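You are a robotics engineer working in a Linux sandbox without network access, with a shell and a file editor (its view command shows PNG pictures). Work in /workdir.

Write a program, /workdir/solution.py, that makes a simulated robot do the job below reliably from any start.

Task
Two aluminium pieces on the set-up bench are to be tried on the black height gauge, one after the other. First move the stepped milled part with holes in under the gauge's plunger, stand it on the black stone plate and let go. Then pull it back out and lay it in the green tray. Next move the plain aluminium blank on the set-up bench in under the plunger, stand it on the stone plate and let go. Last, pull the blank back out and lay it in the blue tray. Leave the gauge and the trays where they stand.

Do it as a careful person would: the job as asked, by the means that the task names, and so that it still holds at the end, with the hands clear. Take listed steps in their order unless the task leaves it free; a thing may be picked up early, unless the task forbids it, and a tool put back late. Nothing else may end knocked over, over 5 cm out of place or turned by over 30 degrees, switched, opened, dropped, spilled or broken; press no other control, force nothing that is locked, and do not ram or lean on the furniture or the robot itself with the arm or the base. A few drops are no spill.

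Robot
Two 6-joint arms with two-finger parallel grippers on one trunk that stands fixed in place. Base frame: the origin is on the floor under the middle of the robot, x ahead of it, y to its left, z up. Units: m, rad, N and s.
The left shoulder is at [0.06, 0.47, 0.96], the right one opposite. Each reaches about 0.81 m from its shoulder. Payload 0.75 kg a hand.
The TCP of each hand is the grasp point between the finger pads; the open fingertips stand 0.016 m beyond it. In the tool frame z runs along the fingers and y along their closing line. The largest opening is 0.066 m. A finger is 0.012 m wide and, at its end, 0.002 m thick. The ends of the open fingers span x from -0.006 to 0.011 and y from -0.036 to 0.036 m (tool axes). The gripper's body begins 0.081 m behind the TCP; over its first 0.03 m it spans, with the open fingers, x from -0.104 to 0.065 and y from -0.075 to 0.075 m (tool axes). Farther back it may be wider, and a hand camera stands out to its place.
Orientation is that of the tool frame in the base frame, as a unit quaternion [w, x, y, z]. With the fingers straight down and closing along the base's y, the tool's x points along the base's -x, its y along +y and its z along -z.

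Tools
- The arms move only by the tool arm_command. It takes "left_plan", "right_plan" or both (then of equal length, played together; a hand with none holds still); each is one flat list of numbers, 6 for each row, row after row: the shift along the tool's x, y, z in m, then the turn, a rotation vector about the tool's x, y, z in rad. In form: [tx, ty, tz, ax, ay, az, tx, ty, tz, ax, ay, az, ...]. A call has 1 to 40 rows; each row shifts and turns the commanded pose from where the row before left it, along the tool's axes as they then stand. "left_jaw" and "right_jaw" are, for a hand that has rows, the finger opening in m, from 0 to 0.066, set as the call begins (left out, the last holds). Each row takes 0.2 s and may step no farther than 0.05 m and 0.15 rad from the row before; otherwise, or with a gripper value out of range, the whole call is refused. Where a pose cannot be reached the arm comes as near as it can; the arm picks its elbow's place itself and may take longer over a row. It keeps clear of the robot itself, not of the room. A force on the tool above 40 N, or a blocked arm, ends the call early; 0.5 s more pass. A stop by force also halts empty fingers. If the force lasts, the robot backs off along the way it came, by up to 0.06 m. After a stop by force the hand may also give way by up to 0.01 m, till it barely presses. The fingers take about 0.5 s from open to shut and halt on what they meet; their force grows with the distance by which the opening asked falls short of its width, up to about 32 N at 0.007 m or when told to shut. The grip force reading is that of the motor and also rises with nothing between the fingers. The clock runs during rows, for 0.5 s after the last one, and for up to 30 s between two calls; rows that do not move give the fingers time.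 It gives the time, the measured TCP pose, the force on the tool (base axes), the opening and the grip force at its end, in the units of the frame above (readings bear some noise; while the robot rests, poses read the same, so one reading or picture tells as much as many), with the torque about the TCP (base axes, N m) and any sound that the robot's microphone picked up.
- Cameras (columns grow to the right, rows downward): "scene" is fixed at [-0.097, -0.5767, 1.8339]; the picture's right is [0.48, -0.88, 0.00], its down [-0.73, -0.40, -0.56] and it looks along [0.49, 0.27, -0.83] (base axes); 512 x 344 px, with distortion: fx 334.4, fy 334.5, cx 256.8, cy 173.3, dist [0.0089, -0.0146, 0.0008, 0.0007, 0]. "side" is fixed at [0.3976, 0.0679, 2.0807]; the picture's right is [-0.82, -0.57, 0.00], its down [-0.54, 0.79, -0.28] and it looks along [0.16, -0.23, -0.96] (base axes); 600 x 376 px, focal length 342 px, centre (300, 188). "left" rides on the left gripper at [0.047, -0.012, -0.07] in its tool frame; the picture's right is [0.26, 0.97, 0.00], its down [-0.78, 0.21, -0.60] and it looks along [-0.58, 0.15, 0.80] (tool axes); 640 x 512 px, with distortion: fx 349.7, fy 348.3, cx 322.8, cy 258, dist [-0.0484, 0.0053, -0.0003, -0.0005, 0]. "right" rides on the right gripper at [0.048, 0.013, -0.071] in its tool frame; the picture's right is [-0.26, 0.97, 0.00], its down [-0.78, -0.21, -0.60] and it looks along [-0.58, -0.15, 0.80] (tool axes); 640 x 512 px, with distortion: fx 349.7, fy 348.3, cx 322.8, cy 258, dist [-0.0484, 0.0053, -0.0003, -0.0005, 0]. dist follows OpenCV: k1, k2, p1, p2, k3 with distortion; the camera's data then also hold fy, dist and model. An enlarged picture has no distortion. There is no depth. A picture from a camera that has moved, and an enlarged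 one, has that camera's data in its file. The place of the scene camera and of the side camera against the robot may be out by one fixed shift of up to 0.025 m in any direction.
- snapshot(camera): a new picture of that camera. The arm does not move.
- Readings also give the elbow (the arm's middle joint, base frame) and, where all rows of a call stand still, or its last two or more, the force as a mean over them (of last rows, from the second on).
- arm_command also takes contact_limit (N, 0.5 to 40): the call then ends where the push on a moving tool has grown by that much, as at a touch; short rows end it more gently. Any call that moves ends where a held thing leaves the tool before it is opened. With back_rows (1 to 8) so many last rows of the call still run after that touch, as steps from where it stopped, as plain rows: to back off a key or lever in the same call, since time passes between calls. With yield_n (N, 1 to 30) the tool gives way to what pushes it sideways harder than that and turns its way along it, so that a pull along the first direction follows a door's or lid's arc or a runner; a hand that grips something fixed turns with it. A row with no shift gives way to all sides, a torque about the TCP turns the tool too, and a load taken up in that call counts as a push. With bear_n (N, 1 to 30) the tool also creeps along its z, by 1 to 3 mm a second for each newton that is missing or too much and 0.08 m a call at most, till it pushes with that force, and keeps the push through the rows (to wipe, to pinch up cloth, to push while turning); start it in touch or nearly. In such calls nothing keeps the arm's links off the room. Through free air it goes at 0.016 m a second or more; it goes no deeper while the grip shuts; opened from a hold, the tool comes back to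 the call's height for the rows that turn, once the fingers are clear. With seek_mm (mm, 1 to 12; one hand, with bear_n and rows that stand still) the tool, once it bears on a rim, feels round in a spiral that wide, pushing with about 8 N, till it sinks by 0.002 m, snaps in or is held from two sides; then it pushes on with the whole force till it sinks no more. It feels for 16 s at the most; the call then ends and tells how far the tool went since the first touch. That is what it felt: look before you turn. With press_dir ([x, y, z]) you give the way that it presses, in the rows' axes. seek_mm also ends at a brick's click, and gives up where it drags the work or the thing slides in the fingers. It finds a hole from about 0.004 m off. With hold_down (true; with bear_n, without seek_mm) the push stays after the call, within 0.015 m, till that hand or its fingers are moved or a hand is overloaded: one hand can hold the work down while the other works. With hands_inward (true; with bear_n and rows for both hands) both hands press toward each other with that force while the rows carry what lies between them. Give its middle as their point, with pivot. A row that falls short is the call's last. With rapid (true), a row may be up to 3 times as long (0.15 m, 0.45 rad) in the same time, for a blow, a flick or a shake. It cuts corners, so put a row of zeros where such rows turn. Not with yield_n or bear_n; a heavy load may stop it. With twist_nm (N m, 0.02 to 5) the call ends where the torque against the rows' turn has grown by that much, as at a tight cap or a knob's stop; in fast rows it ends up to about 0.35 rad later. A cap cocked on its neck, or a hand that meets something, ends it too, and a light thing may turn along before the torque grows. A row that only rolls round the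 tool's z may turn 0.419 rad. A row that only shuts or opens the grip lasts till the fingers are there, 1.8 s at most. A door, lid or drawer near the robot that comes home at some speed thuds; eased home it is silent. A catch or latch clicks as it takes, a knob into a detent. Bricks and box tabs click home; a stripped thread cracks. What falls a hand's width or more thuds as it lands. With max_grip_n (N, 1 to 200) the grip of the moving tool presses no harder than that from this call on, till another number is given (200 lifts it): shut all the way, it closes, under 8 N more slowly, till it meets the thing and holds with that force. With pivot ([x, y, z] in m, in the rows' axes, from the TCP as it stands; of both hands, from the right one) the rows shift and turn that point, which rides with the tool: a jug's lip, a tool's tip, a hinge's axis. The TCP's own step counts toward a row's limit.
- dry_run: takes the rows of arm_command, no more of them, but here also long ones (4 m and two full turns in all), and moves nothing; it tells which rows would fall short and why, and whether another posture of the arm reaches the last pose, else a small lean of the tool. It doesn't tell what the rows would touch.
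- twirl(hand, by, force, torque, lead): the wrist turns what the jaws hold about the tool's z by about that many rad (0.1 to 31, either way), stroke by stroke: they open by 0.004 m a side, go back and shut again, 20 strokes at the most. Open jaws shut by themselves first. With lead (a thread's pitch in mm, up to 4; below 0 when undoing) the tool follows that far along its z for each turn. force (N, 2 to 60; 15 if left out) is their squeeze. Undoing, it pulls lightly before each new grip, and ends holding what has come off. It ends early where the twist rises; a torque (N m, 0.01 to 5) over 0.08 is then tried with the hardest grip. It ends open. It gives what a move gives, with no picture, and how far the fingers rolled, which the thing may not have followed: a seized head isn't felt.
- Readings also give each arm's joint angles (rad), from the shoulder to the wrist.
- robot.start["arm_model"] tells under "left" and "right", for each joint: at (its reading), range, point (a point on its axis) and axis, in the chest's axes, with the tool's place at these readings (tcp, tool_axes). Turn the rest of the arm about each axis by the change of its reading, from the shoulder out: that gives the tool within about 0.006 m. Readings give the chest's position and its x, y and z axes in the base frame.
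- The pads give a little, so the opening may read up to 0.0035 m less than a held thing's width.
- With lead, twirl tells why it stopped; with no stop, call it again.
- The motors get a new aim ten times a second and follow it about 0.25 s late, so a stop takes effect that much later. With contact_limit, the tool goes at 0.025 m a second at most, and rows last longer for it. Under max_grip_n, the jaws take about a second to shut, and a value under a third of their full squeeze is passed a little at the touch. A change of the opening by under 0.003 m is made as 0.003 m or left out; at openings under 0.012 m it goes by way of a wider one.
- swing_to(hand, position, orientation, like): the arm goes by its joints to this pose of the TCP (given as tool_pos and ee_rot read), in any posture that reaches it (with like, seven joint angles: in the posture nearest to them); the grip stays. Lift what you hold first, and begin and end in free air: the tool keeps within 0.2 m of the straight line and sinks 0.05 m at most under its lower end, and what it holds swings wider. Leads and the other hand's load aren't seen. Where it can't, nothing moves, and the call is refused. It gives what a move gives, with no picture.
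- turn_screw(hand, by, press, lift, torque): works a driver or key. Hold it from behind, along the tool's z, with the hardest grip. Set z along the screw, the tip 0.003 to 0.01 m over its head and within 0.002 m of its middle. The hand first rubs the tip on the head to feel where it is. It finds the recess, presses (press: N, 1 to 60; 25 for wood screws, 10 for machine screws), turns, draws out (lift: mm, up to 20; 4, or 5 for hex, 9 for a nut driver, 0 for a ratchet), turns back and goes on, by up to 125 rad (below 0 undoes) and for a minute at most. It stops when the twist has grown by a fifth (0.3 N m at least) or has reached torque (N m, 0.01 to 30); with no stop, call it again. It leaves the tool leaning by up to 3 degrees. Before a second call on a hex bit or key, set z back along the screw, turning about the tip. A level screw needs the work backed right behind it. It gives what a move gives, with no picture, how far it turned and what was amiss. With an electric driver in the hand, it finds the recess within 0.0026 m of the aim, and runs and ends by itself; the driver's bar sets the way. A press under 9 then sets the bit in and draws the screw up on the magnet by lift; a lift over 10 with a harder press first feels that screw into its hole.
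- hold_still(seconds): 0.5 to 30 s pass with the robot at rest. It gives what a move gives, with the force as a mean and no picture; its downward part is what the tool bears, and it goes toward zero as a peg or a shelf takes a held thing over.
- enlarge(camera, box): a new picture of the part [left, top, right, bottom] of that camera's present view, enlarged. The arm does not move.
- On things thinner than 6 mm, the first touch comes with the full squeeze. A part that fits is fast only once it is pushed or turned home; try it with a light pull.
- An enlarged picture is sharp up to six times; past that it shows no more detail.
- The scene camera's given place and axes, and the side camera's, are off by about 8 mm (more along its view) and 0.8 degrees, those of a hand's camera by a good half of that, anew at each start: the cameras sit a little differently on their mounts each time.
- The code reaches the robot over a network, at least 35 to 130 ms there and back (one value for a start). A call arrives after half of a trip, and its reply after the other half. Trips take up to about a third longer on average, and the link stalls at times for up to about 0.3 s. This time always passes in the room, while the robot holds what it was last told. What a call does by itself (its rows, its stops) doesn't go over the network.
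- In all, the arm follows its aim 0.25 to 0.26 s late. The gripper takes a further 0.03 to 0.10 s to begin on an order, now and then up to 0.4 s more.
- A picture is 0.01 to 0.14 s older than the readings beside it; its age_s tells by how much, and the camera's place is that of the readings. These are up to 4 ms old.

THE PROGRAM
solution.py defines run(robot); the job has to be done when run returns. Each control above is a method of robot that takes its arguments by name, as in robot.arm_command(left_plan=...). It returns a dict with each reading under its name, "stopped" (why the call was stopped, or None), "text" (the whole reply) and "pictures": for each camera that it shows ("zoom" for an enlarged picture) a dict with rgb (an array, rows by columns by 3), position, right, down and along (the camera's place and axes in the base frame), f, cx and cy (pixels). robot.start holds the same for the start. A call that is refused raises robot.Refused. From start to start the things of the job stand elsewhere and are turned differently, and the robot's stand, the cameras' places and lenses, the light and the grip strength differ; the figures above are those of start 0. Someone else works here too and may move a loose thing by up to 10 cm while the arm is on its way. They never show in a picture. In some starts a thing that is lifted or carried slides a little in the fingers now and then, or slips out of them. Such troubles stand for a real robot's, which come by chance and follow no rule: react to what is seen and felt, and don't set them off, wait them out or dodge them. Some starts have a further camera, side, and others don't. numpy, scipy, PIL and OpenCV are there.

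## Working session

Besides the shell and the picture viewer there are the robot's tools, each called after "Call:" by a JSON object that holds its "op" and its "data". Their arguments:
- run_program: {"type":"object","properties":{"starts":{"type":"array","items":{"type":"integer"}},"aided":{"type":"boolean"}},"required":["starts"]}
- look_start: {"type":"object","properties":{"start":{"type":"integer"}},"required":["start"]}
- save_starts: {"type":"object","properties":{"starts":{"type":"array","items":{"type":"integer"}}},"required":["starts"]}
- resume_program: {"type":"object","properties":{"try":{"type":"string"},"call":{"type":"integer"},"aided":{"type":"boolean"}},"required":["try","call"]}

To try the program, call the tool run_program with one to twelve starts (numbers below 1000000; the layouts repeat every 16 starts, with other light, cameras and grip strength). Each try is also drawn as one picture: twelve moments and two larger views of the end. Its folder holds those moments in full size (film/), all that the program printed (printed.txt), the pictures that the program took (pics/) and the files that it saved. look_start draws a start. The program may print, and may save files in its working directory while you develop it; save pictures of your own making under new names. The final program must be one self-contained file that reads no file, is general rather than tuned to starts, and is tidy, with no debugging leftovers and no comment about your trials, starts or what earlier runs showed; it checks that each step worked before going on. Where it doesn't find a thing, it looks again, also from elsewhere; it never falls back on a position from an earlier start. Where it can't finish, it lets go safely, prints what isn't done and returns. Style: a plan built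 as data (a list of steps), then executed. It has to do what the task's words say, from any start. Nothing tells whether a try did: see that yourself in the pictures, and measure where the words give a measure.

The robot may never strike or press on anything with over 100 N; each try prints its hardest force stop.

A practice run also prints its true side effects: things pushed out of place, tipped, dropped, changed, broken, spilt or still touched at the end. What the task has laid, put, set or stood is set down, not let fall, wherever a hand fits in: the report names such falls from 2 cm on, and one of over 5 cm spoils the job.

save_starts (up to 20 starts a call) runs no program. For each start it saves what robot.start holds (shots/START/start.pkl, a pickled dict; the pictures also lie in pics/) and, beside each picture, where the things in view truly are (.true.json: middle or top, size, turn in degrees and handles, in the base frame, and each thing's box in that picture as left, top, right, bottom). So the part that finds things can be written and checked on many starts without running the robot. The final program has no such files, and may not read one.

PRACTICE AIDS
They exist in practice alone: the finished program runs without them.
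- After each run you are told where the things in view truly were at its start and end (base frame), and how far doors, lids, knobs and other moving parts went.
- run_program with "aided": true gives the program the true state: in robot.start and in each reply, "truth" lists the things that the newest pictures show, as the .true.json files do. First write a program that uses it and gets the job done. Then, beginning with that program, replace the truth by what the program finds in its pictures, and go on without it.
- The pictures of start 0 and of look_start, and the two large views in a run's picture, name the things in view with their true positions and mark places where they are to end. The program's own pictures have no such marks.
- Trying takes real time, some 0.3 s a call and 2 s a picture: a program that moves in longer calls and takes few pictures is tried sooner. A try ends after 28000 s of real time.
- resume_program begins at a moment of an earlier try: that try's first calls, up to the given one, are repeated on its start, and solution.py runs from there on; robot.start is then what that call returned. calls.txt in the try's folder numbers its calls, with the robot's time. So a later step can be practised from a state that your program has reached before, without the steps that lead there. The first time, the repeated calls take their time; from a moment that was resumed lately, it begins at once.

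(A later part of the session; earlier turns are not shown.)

View /workdir/v/scene0.png

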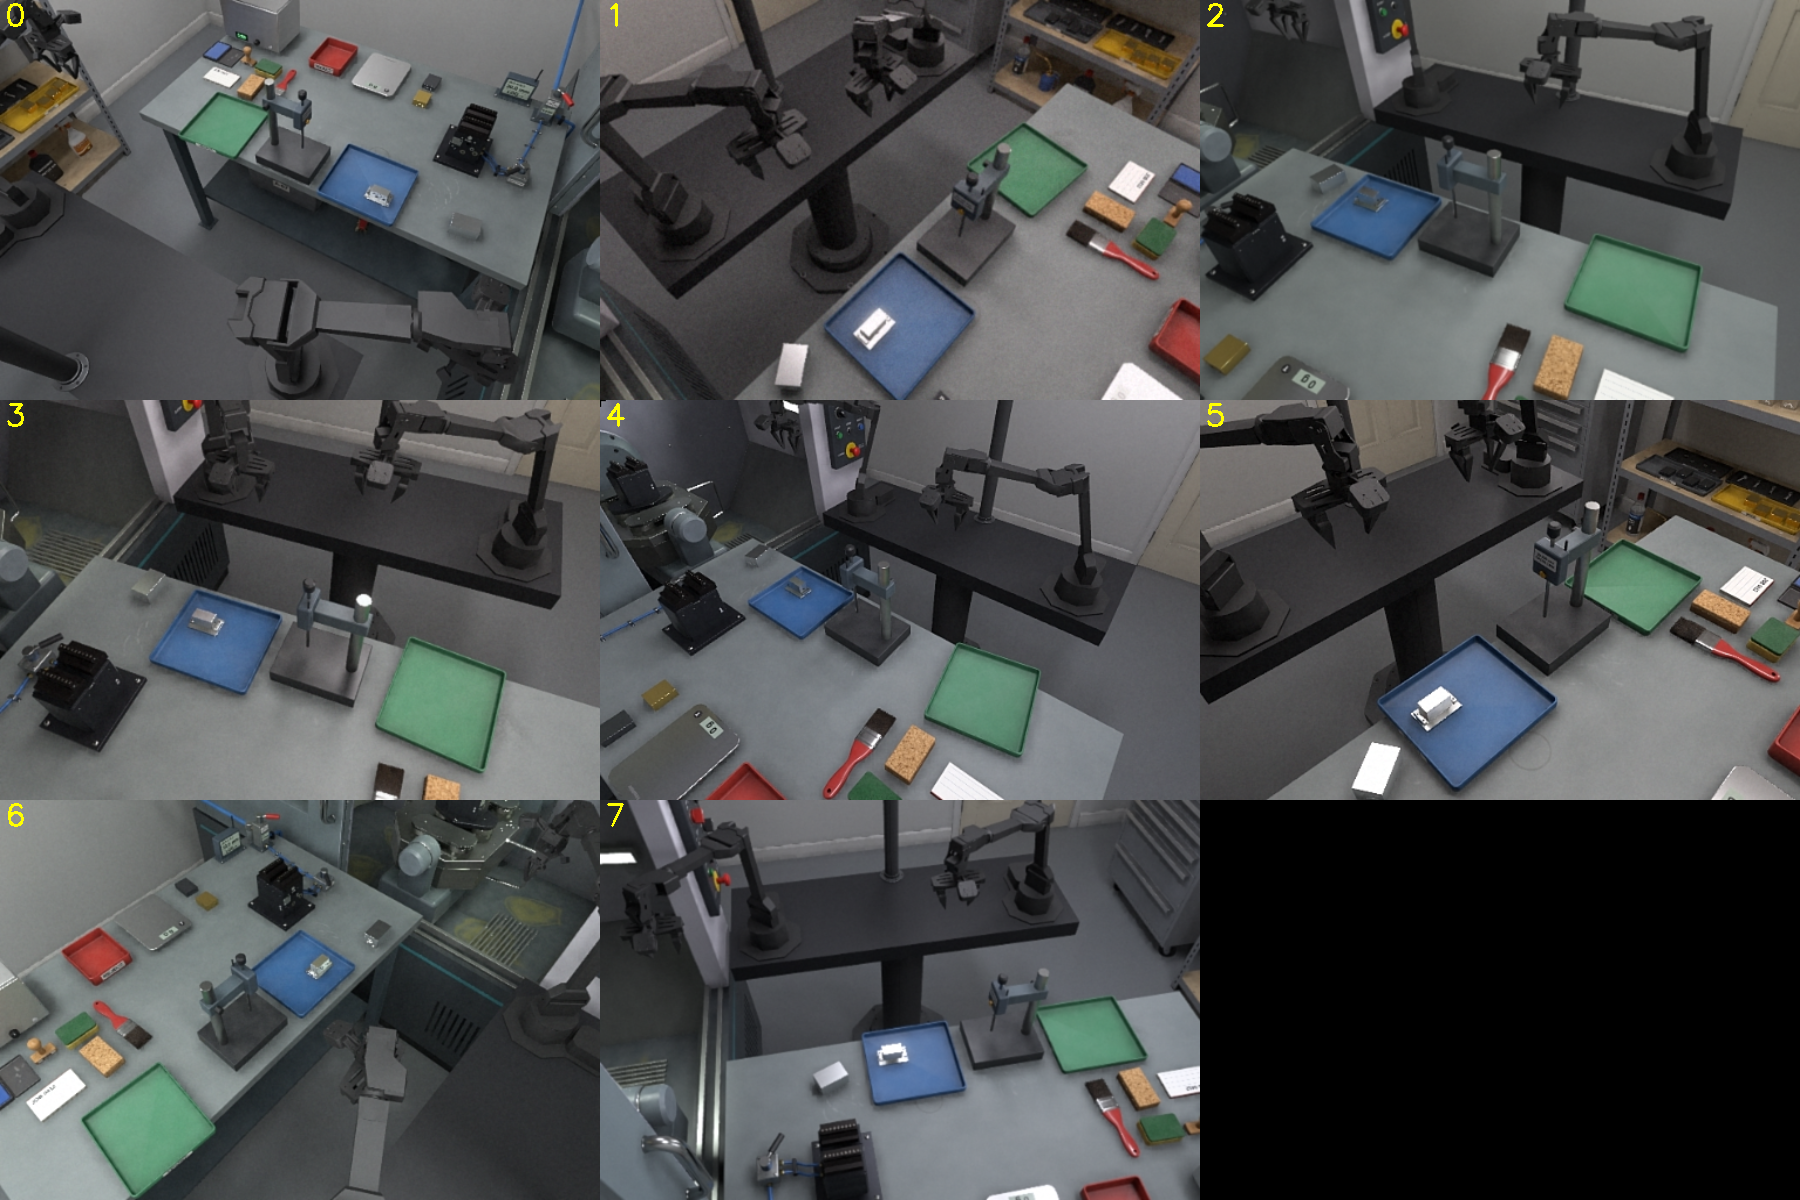

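View /workdir/v/scene1.png

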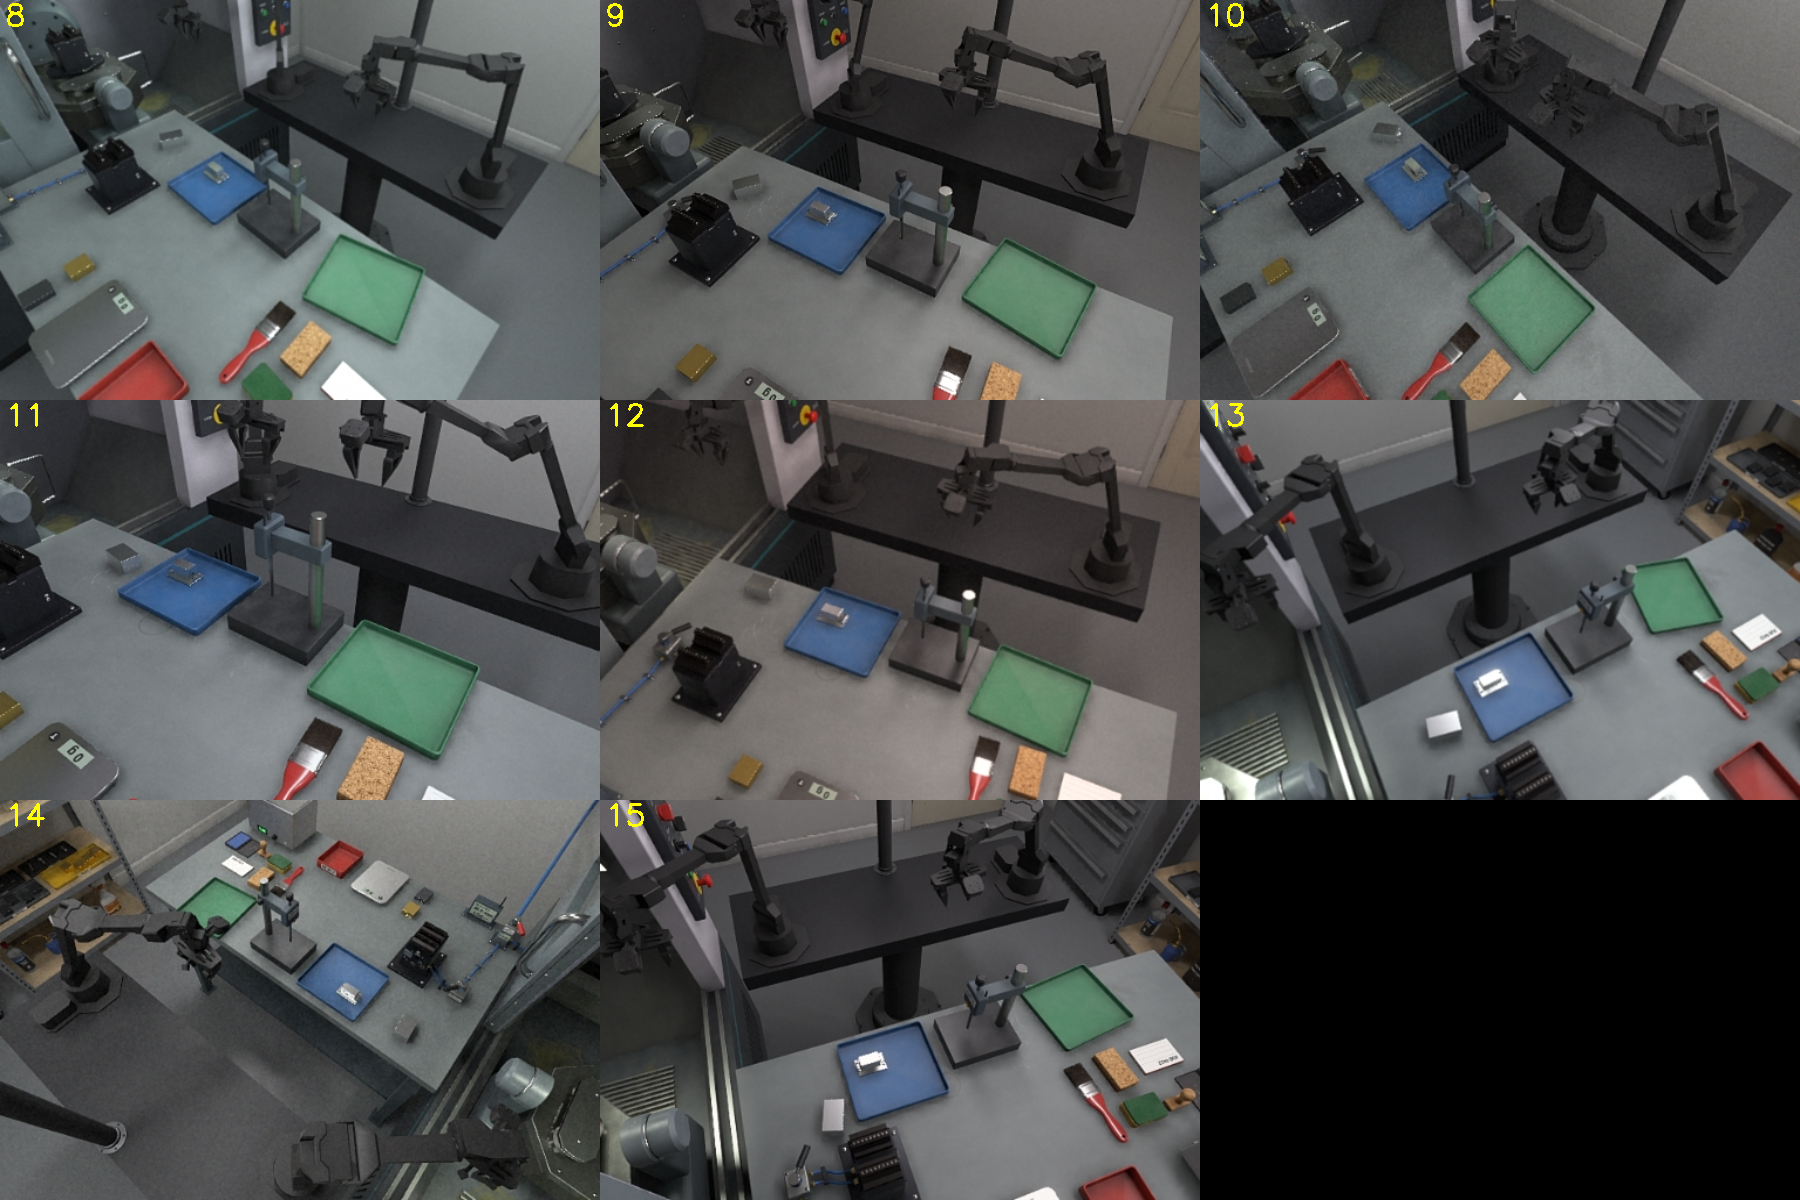

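View /workdir/v/side0.png

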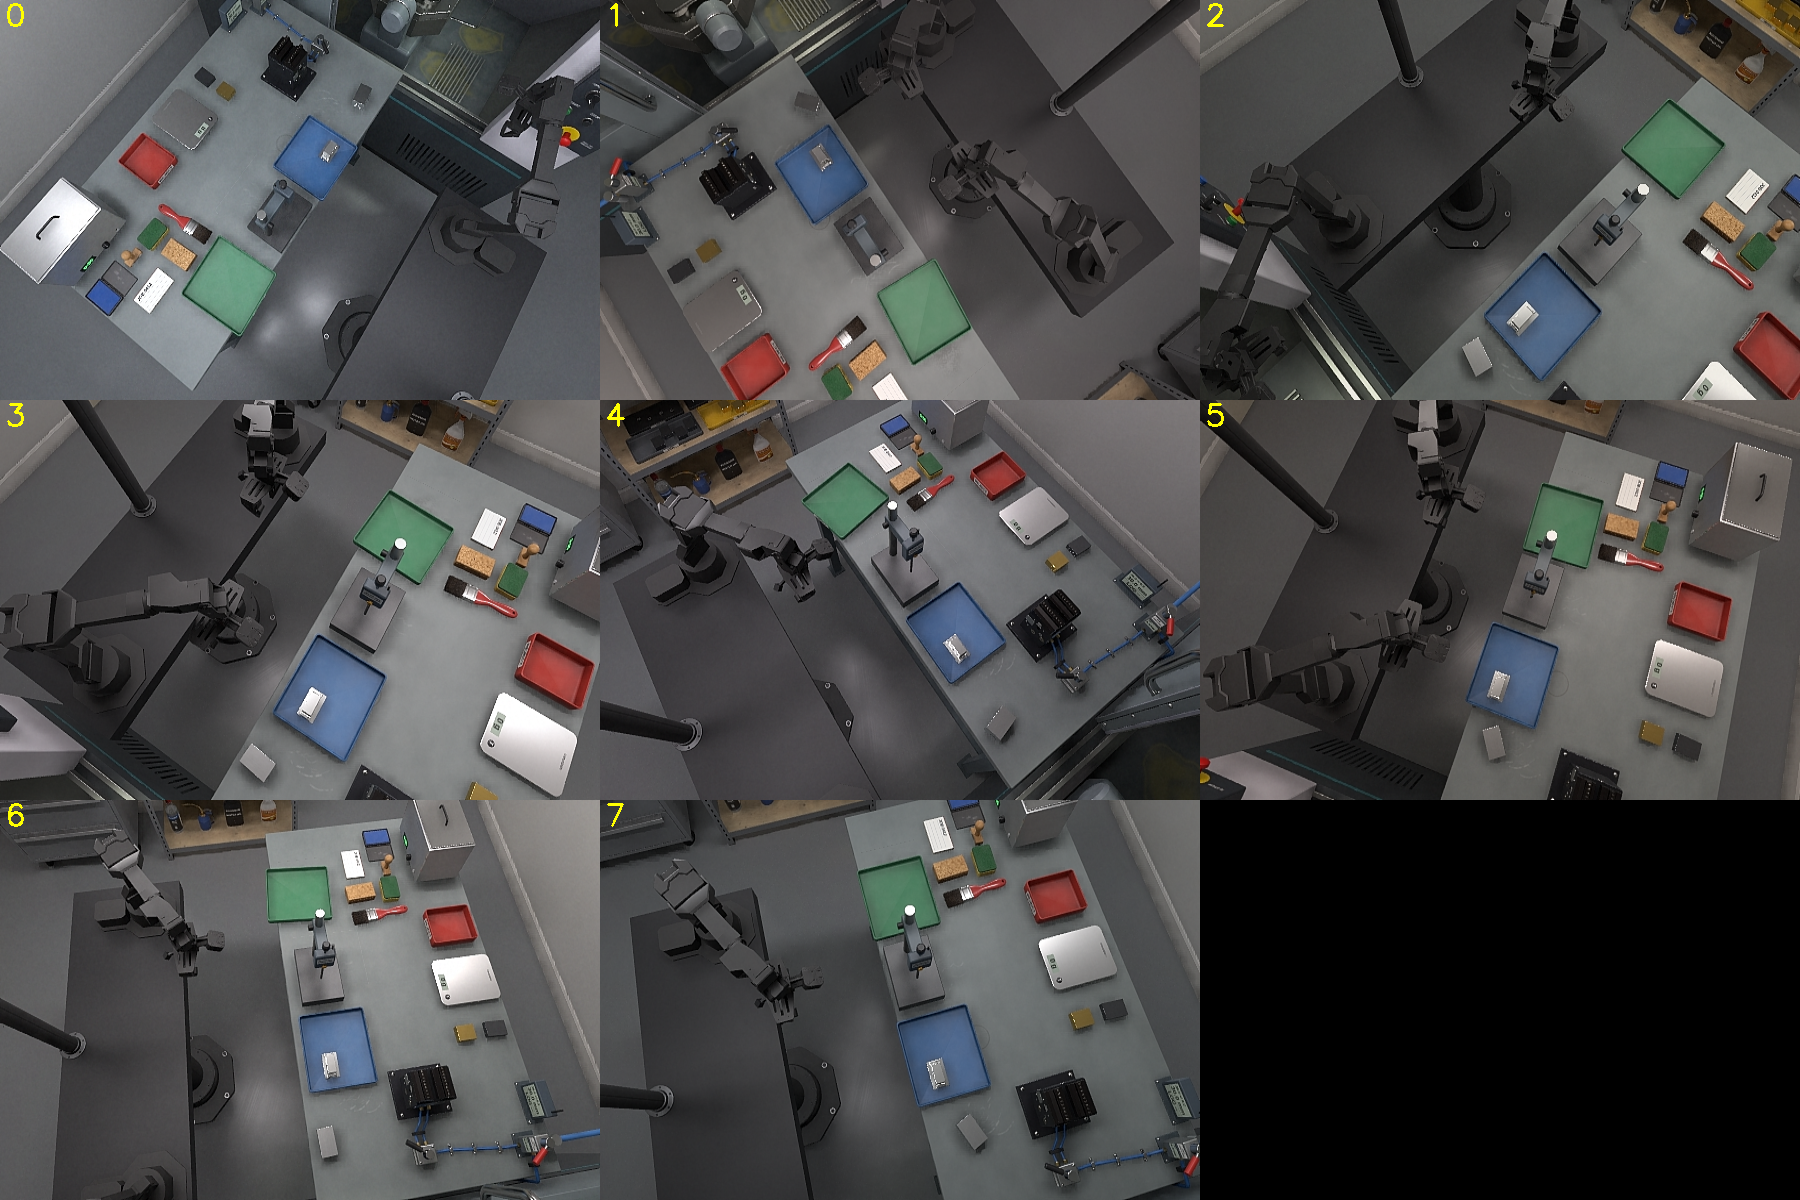

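```bash
cd /workdir; cat > solution.py <<'E'
import numpy as np, pickle, cv2
from scipy.spatial.transform import Rotation as Rot
def proj(c,P):
    d=np.asarray(P)-c['position']; z=d@c['along']
    return np.array([c['cx']+c['f']*(d@c['right'])/z, c['cy']+c['f']*(d@c['down'])/z])
def pose(r,h):
    q=r[h+'_ee_rot']; return np.array(r[h+'_tool_pos']), Rot.from_quat([q[1],q[2],q[3],q[0]])
def tool(heading,pitch):
    h,p=np.radians(heading),np.radians(pitch)
    z=np.array([np.cos(h)*np.cos(p),np.sin(h)*np.cos(p),-np.sin(p)]); y=np.array([-np.sin(h),np.cos(h),0])
    return Rot.from_matrix(np.c_[np.cross(y,z),y,z])
LOG=[]
def run(robot):
    s=robot.start
    print(s.keys()); print(s.get('truth'))
    LOG.append(('start',s))
    cmd={h:pose(s,h) for h in('left','right')}
    def go(h,p,R,**k):
        p0,R0=cmd[h]; p=np.array(p); rv=(R0.inv()*R).as_rotvec()
        n=int(max(np.linalg.norm(p-p0)/0.03,np.linalg.norm(rv)/0.1))+1
        rows=[]
        for i in range(n):
            Ri=R0*Rot.from_rotvec(rv*i/n)
            rows+=list(Ri.inv().apply((p-p0)/n))+list(rv/n)
        rows+=[0]*12
        r=robot.arm_command(**{h+'_plan':[float(x) for x in rows]},**k)
        cmd[h]=(p,R); pm,Rm=pose(r,h)
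        print(h,'t',r['t'],'cmd',p,'err',(pm-p).round(4),np.degrees((Rm*R.inv()).as_rotvec()).round(2),r['stopped'],list(r['pictures']),r[h+'_wrist_force'])
        LOG.append(('go',r)); return r
    def zoom(cam,P,w):
        u=proj(s['pictures'][cam],P)
        r=robot.enlarge(camera=cam,box=[int(u[0]-w),int(u[1]-w*.75),int(u[0]+w),int(u[1]+w*.75)])
        z=r['pictures']['zoom']; print({k:(v if k!='rgb' else v.shape) for k,v in z.items()}, r['t'])
        LOG.append(('zoom',r))
    T={t['name']:t for t in s['truth']} if isinstance(s['truth'],list) else {t['name']:t for t in s['truth']['things']}
    G=np.array(T['gauge plate']['top']); M=np.array(T['milled part']['centre']); B=np.array(T['aluminium blank']['centre'])
    for cam in('scene','side'):
        zoom(cam,G+[0,0.03,0.1],80); zoom(cam,M,40); zoom(cam,B,40)
    r=go('left',[0.33,0.2,1.1],tool(-20,80)); print(r['text'])
    r=go('right',[0.42,-0.3,1.05],tool(10,80))
    r=go('right',[0.52,-0.3,1.0],tool(10,80))
    r=go('right',[0.45,-0.15,1.05],tool(45,60))
    r=go('right',[0.48,-0.1,0.97],tool(45,40))
    r=go('right',[0.40,-0.05,1.0],tool(0,30))
    r=go('left',[0.40,0.2,1.0],tool(-90,45))
    r=go('left',[0.36,0.25,1.05],tool(-90,45))
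    r=go('left',[0.42,0.15,1.0],tool(-30,45))
    r=go('left',[0.42,0.15,1.0],tool(-30,45),left_jaw=0.0)
    r=go('left',[0.42,0.15,1.0],tool(-30,45),left_jaw=0.066)
    r=robot.dry_run(left_plan=[0,0,0.5,0,0,0]); print(r['text'], r.keys())
    r=robot.snapshot(camera='left'); print(r['text'], r.keys())
    pickle.dump(LOG,open('log.pkl','wb'))
E
```

```text
(no output)
```

Call:
{"op": "run_program", "data": {"starts": [3], "aided": true}}

```text
start 3: the program crashed; ended at 0 s after 1 calls; force stops 0; side effects: none; picture: runs/002_start3/film.png
truly, at the start (base frame, m): milled part middle [0.61, -0.241, 0.873], turned -180.0 degrees; gauge plate top [0.62, 0.034, 0.89], turned -90.0 degrees; green parts tray top [0.609, 0.348, 0.854], turned 175.0 degrees; aluminium blank middle [0.56, -0.432, 0.87], turned -95.0 degrees; blue blank tray top [0.64, -0.191, 0.854], turned -90.0 degrees; gauge plunger middle [0.62, 0.034, 1.081], slid to -0.0 (shut 0.0, open 0.07); gauge data button middle [0.62, 0.016, 1.044], slid to -0.0 (shut 0.0, open 0.002); blue blank tray middle [0.64, -0.191, 0.861], turned -90.0 degrees; height gauge middle [0.62, 0.069, 0.995], turned -90.0 degrees
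truly, at the end (base frame, m): milled part middle [0.61, -0.241, 0.873], turned -180.0 degrees; gauge plate top [0.62, 0.034, 0.89], turned -90.0 degrees; green parts tray top [0.609, 0.348, 0.854], turned 175.0 degrees; aluminium blank middle [0.56, -0.432, 0.87], turned -95.0 degrees; blue blank tray top [0.64, -0.191, 0.854], turned -90.0 degrees; gauge plunger middle [0.62, 0.034, 1.081], slid to -0.0 (shut 0.0, open 0.07); gauge data button middle [0.62, 0.016, 1.044], slid to -0.0 (shut 0.0, open 0.002); blue blank tray middle [0.64, -0.191, 0.861], turned -90.0 degrees; height gauge middle [0.62, 0.069, 0.995], turned -90.0 degrees
truly, parts that move: gauge plunger slides from 0 (shut) to 70 (open) mm: -0 at the start, -0 to -0 on the way, -0 at the end; gauge data button slides from 0 (shut) to 2 (open) mm: -0 at the start, -0 to -0 on the way, -0 at the end
dict_keys(['stopped', 'text', 't', 'left_tool_pos', 'left_ee_rot', 'left_wrist_force', 'left_ft_torque', 'left_finger_gap', 'left_gripper_force', 'left_joint angles', 'left_elbow', 'right_tool_pos', 'right_ee_rot', 'right_wrist_force', 'right_ft_torque', 'right_finger_gap', 'right_gripper_force', 'right_joint angles', 'right_elbow', 'chest position', 'chest axes', 'truth', 'pictures', 'arm_model'])
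[{'name': 'milled part', 'centre': [0.61, -0.241, 0.873], 'size': [0.05, 0.08, 0.038], 'yaw': -180.0, 'tilt': 0, 'foot_top_z': [0.854, 0.892]}, {'name': 'gauge plate', 'top': [0.62, 0.034, 0.89], 'size': [0.09, 0.11], 'yaw': -90.0}, {'name': 'green parts tray', 'top': [0.609, 0.348, 0.854], 'size': [0.234, 0.214], 'yaw': 175.0}, {'name': 'aluminium blank', 'centre': [0.56, -0.432, 0.87], 'size': [0.05, 0.08, 0.04], 'yaw': -95.0, 'tilt': 0, 'foot_top_z': [0.85, 0.89]}, {'name': 'blue blank tray', 'top': [0.64, -0.191, 0.854], 'size': [0.234, 0.214], 'yaw': -90.0}, {'name': 'gauge plunger', 'centre': [0.62, 0.034, 1.081], 'handles': [[0.62, 0.034, 1.136]], 'moves': 'slides', 'axis': [0.0, 0.0, 1.0], 'now': -0.0, 'shut_open': [0.0, 0.07]}, {'name': 'gauge data button', 'centre': [0.62, 0.016, 1.044], 'handles': [[0.62, 0.014, 1.044]], 'moves': 'slides', 'axis': [0.0, 1.0, 0.0], 'now': -0.0, 'shut_open': [0.0, 0.002]}, {'name': 'blue blank tray', 'centre': [0.64, -0.191, 0.861], 'size': [0.25, 0.23, 0.022], 'yaw': -90.0, 'tilt': 0, 'foot_top_z': [0.85, 0.872]}, {'name': 'height gauge', 'centre': [0.62, 0.069, 0.995], 'size': [0.2, 0.15, 0.29], 'yaw': -90.0, 'tilt': 0, 'foot_top_z': [0.85, 1.14]}]
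Traceback (most recent call last):
  File "solution.py", line 38, in run
    zoom(cam,G+[0,0.03,0.1],80); zoom(cam,M,40); zoom(cam,B,40)
    ~~~~^^^^^^^^^^^^^^^^^^^^^^^
  File "solution.py", line 33, in zoom
    z=r['pictures']['zoom']; print({k:(v if k!='rgb' else v.shape) for k,v in z.items()}, r['t'])
                                                                                          ~^^^^^
KeyError: 't'
```

```bash
cd /workdir; sed -i "s/, r\['t'\])$/, list(r))/" solution.py; grep -n "list(r))" solution.py
```

```text
33:        z=r['pictures']['zoom']; print({k:(v if k!='rgb' else v.shape) for k,v in z.items()}, list(r))
```

Call:
{"op": "run_program", "data": {"starts": [3], "aided": true}}

```text
start 3: the program ran to its end; ended at 25 s after 19 calls; force stops 0; side effects: none; picture: runs/003_start3/film.png
truly, at the start (base frame, m): milled part middle [0.61, -0.241, 0.873], turned -180.0 degrees; gauge plate top [0.62, 0.034, 0.89], turned -90.0 degrees; green parts tray top [0.609, 0.348, 0.854], turned 175.0 degrees; aluminium blank middle [0.56, -0.432, 0.87], turned -95.0 degrees; blue blank tray top [0.64, -0.191, 0.854], turned -90.0 degrees; gauge plunger middle [0.62, 0.034, 1.081], slid to -0.0 (shut 0.0, open 0.07); gauge data button middle [0.62, 0.016, 1.044], slid to -0.0 (shut 0.0, open 0.002); blue blank tray middle [0.64, -0.191, 0.861], turned -90.0 degrees; height gauge middle [0.62, 0.069, 0.995], turned -90.0 degrees
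truly, at the end (base frame, m): milled part middle [0.61, -0.241, 0.873], turned -180.0 degrees; gauge plate top [0.62, 0.034, 0.89], turned -90.0 degrees; green parts tray top [0.609, 0.348, 0.854], turned 175.0 degrees; aluminium blank middle [0.56, -0.432, 0.87], turned -95.0 degrees; blue blank tray top [0.64, -0.191, 0.854], turned -90.0 degrees; gauge data button middle [0.62, 0.016, 1.044], slid to -0.0 (shut 0.0, open 0.002); height gauge middle [0.62, 0.069, 0.995], turned -90.0 degrees; gauge plunger middle [0.62, 0.034, 1.081], slid to -0.0 (shut 0.0, open 0.07); blue blank tray middle [0.64, -0.191, 0.861], turned -90.0 degrees; green parts tray middle [0.609, 0.348, 0.861], turned 175.0 degrees
truly, parts that move: gauge plunger slides from 0 (shut) to 70 (open) mm: -0 at the start, -0 to -0 on the way, -0 at the end; gauge data button slides from 0 (shut) to 2 (open) mm: -0 at the start, -0 to -0 on the way, -0 at the end; bench vise right jaw slides from 0 (shut) to 6 (open) mm: 0 at the start, 0 to 0 on the way, 0 at the end; bench vise left jaw slides from 0 (shut) to 6 (open) mm: 0 at the start, 0 to 0 on the way, 0 at the end; bench vise lever turns from -35 (shut) to 35 (open) degrees: 35 at the start, 35 to 35 on the way, 35 at the end
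: (376, 600, 3)} ['stopped', 'text', '6.27 times; it has an f, cx and cy of its own', 'truth', 'pictures']
left t 2.6 cmd [0.33 0.2  1.1 ] err [ 0.0019 -0.0045 -0.0035] [0.27 0.99 0.35] None [] [10.9, -13.0, 9.3]
t: 2.6
left_tool_pos: [0.3319, 0.1955, 1.0965]
left_ee_rot: [0.077, 0.17, 0.982, -0.014]
left_wrist_force: [10.9, -13.0, 9.3]
left_mean force: [10.73, -12.88, 8.63]
left_ft_torque: [0.26, 0.35, 0.04]
left_finger_gap: 0.066
left_gripper_force: 0.0
left_joint angles: [0.827, 0.002, 0.0, 1.456, -0.072, 1.545, 0.48]
left_elbow: [0.1009, 0.426, 1.2599]
right_tool_pos: [0.3529, -0.225, 1.0766]
right_ee_rot: [-0.003, -0.001, 1.0, -0.003]
right_wrist_force: [-2.0, -1.4, -2.3]
right_mean force: [-2.15, -1.39, -2.44]
right_ft_torque: [0.0, -0.15, 0.01]
right_finger_gap: 0.066
right_gripper_force: 0.0
right_joint angles: [0.696, 0.084, 0.0, 1.412, 0.0, 1.655, 0.695]
right_elbow: [0.125, -0.416, 1.254]
left joints allow a turn about the tool's z of: [3.491, -2.443]
chest position: [0.0001, 0.0001, 0.96]
chest axes: [[1.0, 0.0, 0.0], [0.0, 1.0, 0.0], [0.0, 0.0, 1.0]]
right t 4.4 cmd [ 0.42 -0.3   1.05] err [-0.0003  0.0048 -0.0051] [-0.39  1.1  -0.12] None [] [15.3, 10.1, 7.1]
right t 6.2 cmd [ 0.52 -0.3   1.  ] err [-0.0048  0.0003  0.002 ] [-0.09  0.32 -0.1 ] None [] [-18.7, -5.9, -4.9]
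right t 8.8 cmd [ 0.45 -0.15  1.05] err [ 0.0036 -0.0001 -0.0117] [-0.82  1.23 -0.27] None [] [17.6, 12.1, 5.5]
right t 10.6 cmd [ 0.48 -0.1   0.97] err [ 0.0019 -0.0007  0.0076] [ 0.48 -0.43  0.03] None [] [3.8, 1.3, 7.0]
right t 13.4 cmd [ 0.4  -0.05  1.  ] err [ 0.0009 -0.0018 -0.0003] [-0.53 -0.1   0.22] None [] [-5.9, -18.0, -0.8]
left t 17.2 cmd [0.4 0.2 1. ] err [-0.0014  0.0011  0.0021] [-0.23  0.21  0.09] None [] [-13.8, 3.8, -3.6]
left t 18.8 cmd [0.36 0.25 1.05] err [ 0.0027 -0.0006 -0.0024] [-0.51  0.59 -0.07] None [] [13.7, -5.2, 0.1]
left t 22.0 cmd [0.42 0.15 1.  ] err [-0.0007  0.0039  0.0024] [-0.45  0.22  0.31] None [] [-7.6, 11.2, -3.7]
left t 23.6 cmd [0.42 0.15 1.  ] err [-0.0007  0.0035  0.0026] [-0.41  0.21  0.2 ] None [] [-4.7, 3.7, 1.5]
left t 25.2 cmd [0.42 0.15 1.  ] err [-0.0003  0.003   0.0026] [-0.48 -0.04  0.2 ] None [] [-5.0, 7.6, 0.7]
left hand would fall short: row 1 (row 1: joint 2 at its end (1 is at the shoulder); short by 0.157 m and 0.0 rad; no clear posture reaches the last pose from here) dict_keys(['stopped', 'text', 'left hand would fall short', 'truth', 'pictures'])
taken dict_keys(['stopped', 'text', 'taken', 'truth', 'pictures'])
```

```bash
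cd /workdir; ls -R runs/003_start3 | head -50; head -c 2500 runs/003_start3/calls.txt; grep -n "times" runs/003_start3/printed.txt | cut -c1-500; python3 -c "
import cv2,glob,numpy as np
fs=sorted(glob.glob('runs/003_start3/pics/*zoom*.png')); print(fs)
ims=[cv2.imread(f) for f in fs]; print([i.shape for i in ims])
ims=[cv2.resize(i,(600,450)) for i in ims]
cv2.imwrite('v/a.png',np.vstack([np.hstack(ims[:3]),np.hstack(ims[3:6])]))
"
```

```text
runs/003_start3:
calls.txt
film
film.png
log.pkl
pics
printed.txt
solution.py

runs/003_start3/film:
00_0s.png
01_0s.png
02_6s.png
03_6s.png
04_13s.png
05_13s.png
06_19s.png
07_19s.png
08_25s.png
09_25s.png
10_25s.png
11_25s.png

runs/003_start3/pics:
000_left.json
000_left.png
000_right.json
000_right.png
000_scene.json
000_scene.png
000_side.json
000_side.png
001_zoom.json
001_zoom.png
002_zoom.json
002_zoom.png
003_zoom.json
003_zoom.png
004_zoom.json
004_zoom.png
005_zoom.json
005_zoom.png
006_zoom.json
006_zoom.png
023_left.json
023_left.png
1 0.1 s enlarge
2 0.2 s enlarge
3 0.3 s enlarge
4 0.4 s enlarge
5 0.5 s enlarge
6 0.6 s enlarge
7 2.6 s arm_command
8 4.4 s arm_command
9 6.2 s arm_command
10 8.8 s arm_command
11 10.6 s arm_command
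12 13.4 s arm_command
13 17.2 s arm_command
14 18.8 s arm_command
15 22.0 s arm_command
16 23.6 s arm_command
17 25.2 s arm_command
18 25.2 s dry_run
19 25.3 s snapshot
3:{'position': array([1.1128, 0.2131, 1.7336]), 'right': array([-0.3424,  0.9395,  0.    ]), 'down': array([ 0.744 ,  0.2711, -0.6107]), 'along': array([-0.5738, -0.2091, -0.7918]), 'f': 1071.8, 'cx': 223.7, 'cy': 118.9, 'age_s': 0.092, 'rgb': (346, 512, 3)} ['stopped', 'text', '2.88 times; it has an f, cx and cy of its own', 'truth', 'pictures']
4:{'position': array([1.1128, 0.2131, 1.7336]), 'right': array([-0.3424,  0.9395,  0.    ]), 'down': array([ 0.744 ,  0.2711, -0.6107]), 'along': array([-0.5738, -0.2091, -0.7918]), 'f': 2142.1, 'cx': 773.3, 'cy': 116.9, 'age_s': 0.092, 'rgb': (346, 512, 3)} ['stopped', 'text', '5.76 times; it has an f, cx and cy of its own', 'truth', 'pictures']
5:{'position': array([1.1128, 0.2131, 1.7336]), 'right': array([-0.3424,  0.9395,  0.    ]), 'down': array([ 0.744 ,  0.2711, -0.6107]), 'along': array([-0.5738, -0.2091, -0.7918]), 'f': 2139.1, 'cx': 1043.3, 'cy': 284.0, 'age_s': 0.116, 'rgb': (346, 512, 3)} ['stopped', 'text', '5.75 times; it has an f, cx and cy of its own', 'truth', 'pictures']
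6:{'position': array([ 0.6522, -0.3482,  1.9006]), 'right': array([0.8523, 0.523 , 0.    ]), 'down': array([ 0.4864, -0.7926, -0.3676]), 'along': array([-0.1923,  0.3133, -0.93  ]), 'f': 1140.9, 'cx': 83.8, 'cy': 197.4, 'age_s': 0.097, 'rgb': (376, 600, 3)} ['stopped', 'text', '3.13 times; it has an f, cx and cy of its own', 'truth', 'pictures']
7:{'position': array([ 0.6522, -0.3482,  1.9006]), 'right': array([0.8523, 0.523 , 0.    ]), 'down': array([ 0.4864, -0.7926, -0.3676]), 'along': array([-0.1923,  0.3133, -0.93  ]), 'f': 2281.9, 'cx': 256.1, 'cy': -432.4, 'age_s': 0.097, 'rgb': (376, 600, 3)} ['stopped', 'text', '6.27 times; it has an f, cx and cy of its own', 'truth', 'pictures']
8:{'position': array([ 0.6522, -0.3482,  1.9006]), 'right': array([0.8523, 0.523 , 0.    ]), 'down': array([ 0.4864, -0.7926, -0.3676]), 'along': array([-0.1923,  0.3133, -0.93  ]), 'f': 2281.9, 'cx': 594.5, 'cy': -770.8, 'age_s': 0.098, 'rgb': (376, 600, 3)} ['stopped', 'text', '6.27 times; it has an f, cx and cy of its own', 'truth', 'pictures']
['runs/003_start3/pics/001_zoom.png', 'runs/003_start3/pics/002_zoom.png', 'runs/003_start3/pics/003_zoom.png', 'runs/003_start3/pics/004_zoom.png', 'runs/003_start3/pics/005_zoom.png', 'runs/003_start3/pics/006_zoom.png']
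[(346, 512, 3), (346, 512, 3), (346, 512, 3), (376, 600, 3), (376, 600, 3), (376, 600, 3)]
```

View /workdir/v/a.png

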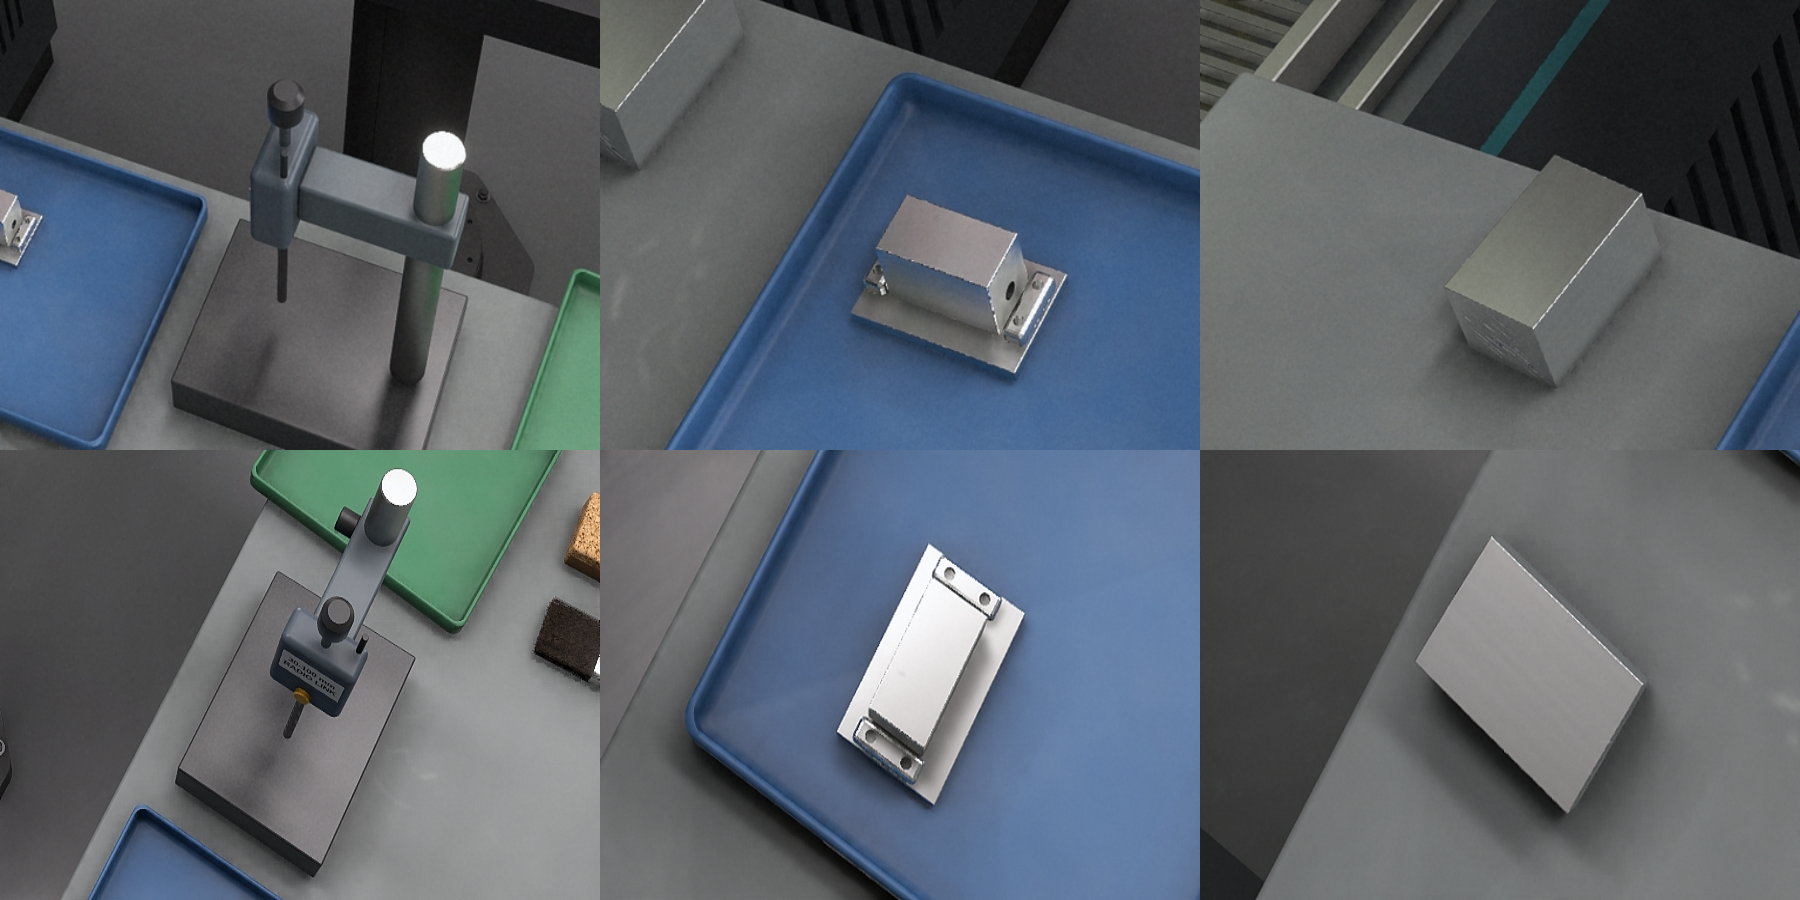

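```bash
cd /workdir; python3 - <<'E'
s=open('solution.py').read()
i=s.index("    for cam in('scene','side'):")
s=s[:i]+'''    def snap(c):
        r=robot.snapshot(camera=c); LOG.append(('snap',c,r)); return r
    r=go('left',[0.33,0.25,1.1],tool(-20,80)); snap('left')
    r=go('right',[0.42,-0.3,1.05],tool(10,80)); snap('right')
    r=go('right',[0.52,-0.3,1.0],tool(10,80)); snap('right')
    r=go('right',[0.45,-0.15,1.05],tool(45,60)); snap('right')
    r=go('right',[0.48,-0.1,0.97],tool(45,40)); snap('right')
    r=go('right',[0.53,-0.05,0.94],tool(45,30)); snap('right')
    r=go('right',[0.42,-0.1,1.0],tool(0,30)); snap('right')
    r=go('left',[0.45,0.1,0.97],tool(-20,35)); snap('left')
    r=go('left',[0.36,0.1,1.0],tool(-90,35)); snap('left')
    r=go('left',[0.33,0.1,1.04],tool(-90,35)); snap('left')
    r=go('right',[0.38,-0.12,1.05],tool(90,20)); snap('left'); snap('right')
    r=go('left',[0.42,0.15,1.0],tool(-30,45),left_jaw=0.0); snap('left')
    r=go('left',[0.42,0.15,1.0],tool(-30,45),left_jaw=0.066); snap('left')
    pickle.dump(LOG,open('log.pkl','wb'))
'''
open('solution.py','w').write(s.replace("print(s.keys()); print(s.get('truth'))","pass"))
E
```

```text
(no output)
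```

Call:
{"op": "run_program", "data": {"starts": [3], "aided": true}}

```text
start 3: the program ran to its end; ended at 30 s after 27 calls; force stops 0; side effects: none; picture: runs/004_start3/film.png
truly, at the start (base frame, m): milled part middle [0.61, -0.241, 0.873], turned -180.0 degrees; gauge plate top [0.62, 0.034, 0.89], turned -90.0 degrees; green parts tray top [0.609, 0.348, 0.854], turned 175.0 degrees; aluminium blank middle [0.56, -0.432, 0.87], turned -95.0 degrees; blue blank tray top [0.64, -0.191, 0.854], turned -90.0 degrees; gauge plunger middle [0.62, 0.034, 1.081], slid to -0.0 (shut 0.0, open 0.07); gauge data button middle [0.62, 0.016, 1.044], slid to -0.0 (shut 0.0, open 0.002); blue blank tray middle [0.64, -0.191, 0.861], turned -90.0 degrees; height gauge middle [0.62, 0.069, 0.995], turned -90.0 degrees
truly, at the end (base frame, m): milled part middle [0.61, -0.241, 0.873], turned -180.0 degrees; gauge plate top [0.62, 0.034, 0.89], turned -90.0 degrees; green parts tray top [0.609, 0.348, 0.854], turned 175.0 degrees; aluminium blank middle [0.56, -0.432, 0.87], turned -95.0 degrees; blue blank tray top [0.64, -0.191, 0.854], turned -90.0 degrees; height gauge middle [0.62, 0.069, 0.995], turned -90.0 degrees; gauge data button middle [0.62, 0.016, 1.044], slid to -0.0 (shut 0.0, open 0.002); gauge plunger middle [0.62, 0.034, 1.081], slid to -0.0 (shut 0.0, open 0.07); green parts tray middle [0.609, 0.348, 0.861], turned 175.0 degrees; blue blank tray middle [0.64, -0.191, 0.861], turned -90.0 degrees
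truly, parts that move: gauge plunger slides from 0 (shut) to 70 (open) mm: -0 at the start, -0 to -0 on the way, -0 at the end; gauge data button slides from 0 (shut) to 2 (open) mm: -0 at the start, -0 to -0 on the way, -0 at the end; bench vise right jaw slides from 0 (shut) to 6 (open) mm: 0 at the start, 0 to 0 on the way, 0 at the end; bench vise left jaw slides from 0 (shut) to 6 (open) mm: 0 at the start, 0 to 0 on the way, 0 at the end; bench vise lever turns from -35 (shut) to 35 (open) degrees: 35 at the start, 35 to 35 on the way, 35 at the end
left t 2.2 cmd [0.33 0.25 1.1 ] err [ 0.0012 -0.0025 -0.0024] [0.26 0.87 0.24] None [] [10.9, -10.4, 9.1]
right t 4.1 cmd [ 0.42 -0.3   1.05] err [-0.0005  0.0044 -0.0048] [-0.15  1.12 -0.21] None [] [13.7, 8.9, 5.2]
right t 6.0 cmd [ 0.52 -0.3   1.  ] err [-0.005  -0.0004  0.0019] [ 0.15  0.34 -0.2 ] None [] [-18.0, -6.2, -5.7]
right t 8.7 cmd [ 0.45 -0.15  1.05] err [ 0.003   0.0007 -0.012 ] [-1.05  1.28 -0.45] None [] [17.6, 11.8, 4.7]
right t 10.6 cmd [ 0.48 -0.1   0.97] err [ 0.002  -0.0008  0.0076] [ 0.47 -0.55 -0.13] None [] [3.8, 1.8, 7.0]
right t 12.5 cmd [ 0.53 -0.05  0.94] err [ 0.0016 -0.0009  0.0016] [-0.79  0.28 -0.16] None [] [-11.4, -7.3, 8.4]
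right t 15.2 cmd [ 0.42 -0.1   1.  ] err [ 0.0005 -0.001  -0.0161] [-2.05  0.77 -0.12] None [] [0.7, -3.1, -9.3]
left t 17.9 cmd [0.45 0.1  0.97] err [0.0018 0.0024 0.0051] [-0.91 -0.21  0.47] None [] [-0.8, 1.6, 4.5]
left t 20.0 cmd [0.36 0.1  1.  ] err [ 0.0557 -0.0014 -0.0293] [ 1.37 -0.51 43.81] None [] [10.0, -12.7, -2.0]
left t 21.5 cmd [0.33 0.1  1.04] err [ 0.063  -0.0179 -0.0306] [ 1.59  0.46 44.07] None [] [0.7, 1.8, -10.6]
right t 24.2 cmd [ 0.38 -0.12  1.05] err [ 0.0206  0.0144 -0.0324] [ -5.09   4.15 -45.27] None [] [11.0, 12.7, -3.1]
left t 27.8 cmd [0.42 0.15 1.  ] err [ 0.0035  0.0273 -0.0162] [-0.48  0.11 43.48] None [] [-6.9, 10.0, -1.4]
left t 29.5 cmd [0.42 0.15 1.  ] err [ 0.0037  0.0271 -0.016 ] [-0.75  0.07 43.75] None [] [-6.1, 9.1, -1.2]
```

```bash
cd /workdir; python3 -c "
import cv2,glob,numpy as np,pickle
L=pickle.load(open('runs/004_start3/log.pkl','rb'))
g=[l for l in L if l[0]=='go']
for i in (8,10):
  print([ (k,v) for k,v in g[i][1].items() if k not in g[0][1]])
sn=[l for l in L if l[0]=='snap']
ims=[s[2]['pictures'][s[1]]['rgb'][::-1,::-1,::-1] for s in sn]; print(len(ims))
cv2.imwrite('v/a.png',np.vstack([np.hstack(ims[1:4]),np.hstack(ims[4:7])]))
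cv2.imwrite('v/b.png',np.vstack([np.hstack(ims[7:10]),np.hstack(ims[10:13])]))
"
```

```text
[('left hand out of reach, approached as far as the arm can', "row 6 (row 6: the arm can't take that pose from this posture; short by 0.007 m and 0.07 rad)")]
[('right hand out of reach, approached as far as the arm can', "row 9 (row 9: the arm can't take that pose from this posture; short by 0.003 m and 0.087 rad)"), ("right joints allow a turn about the tool's z of", [3.491, -2.967])]
14
```

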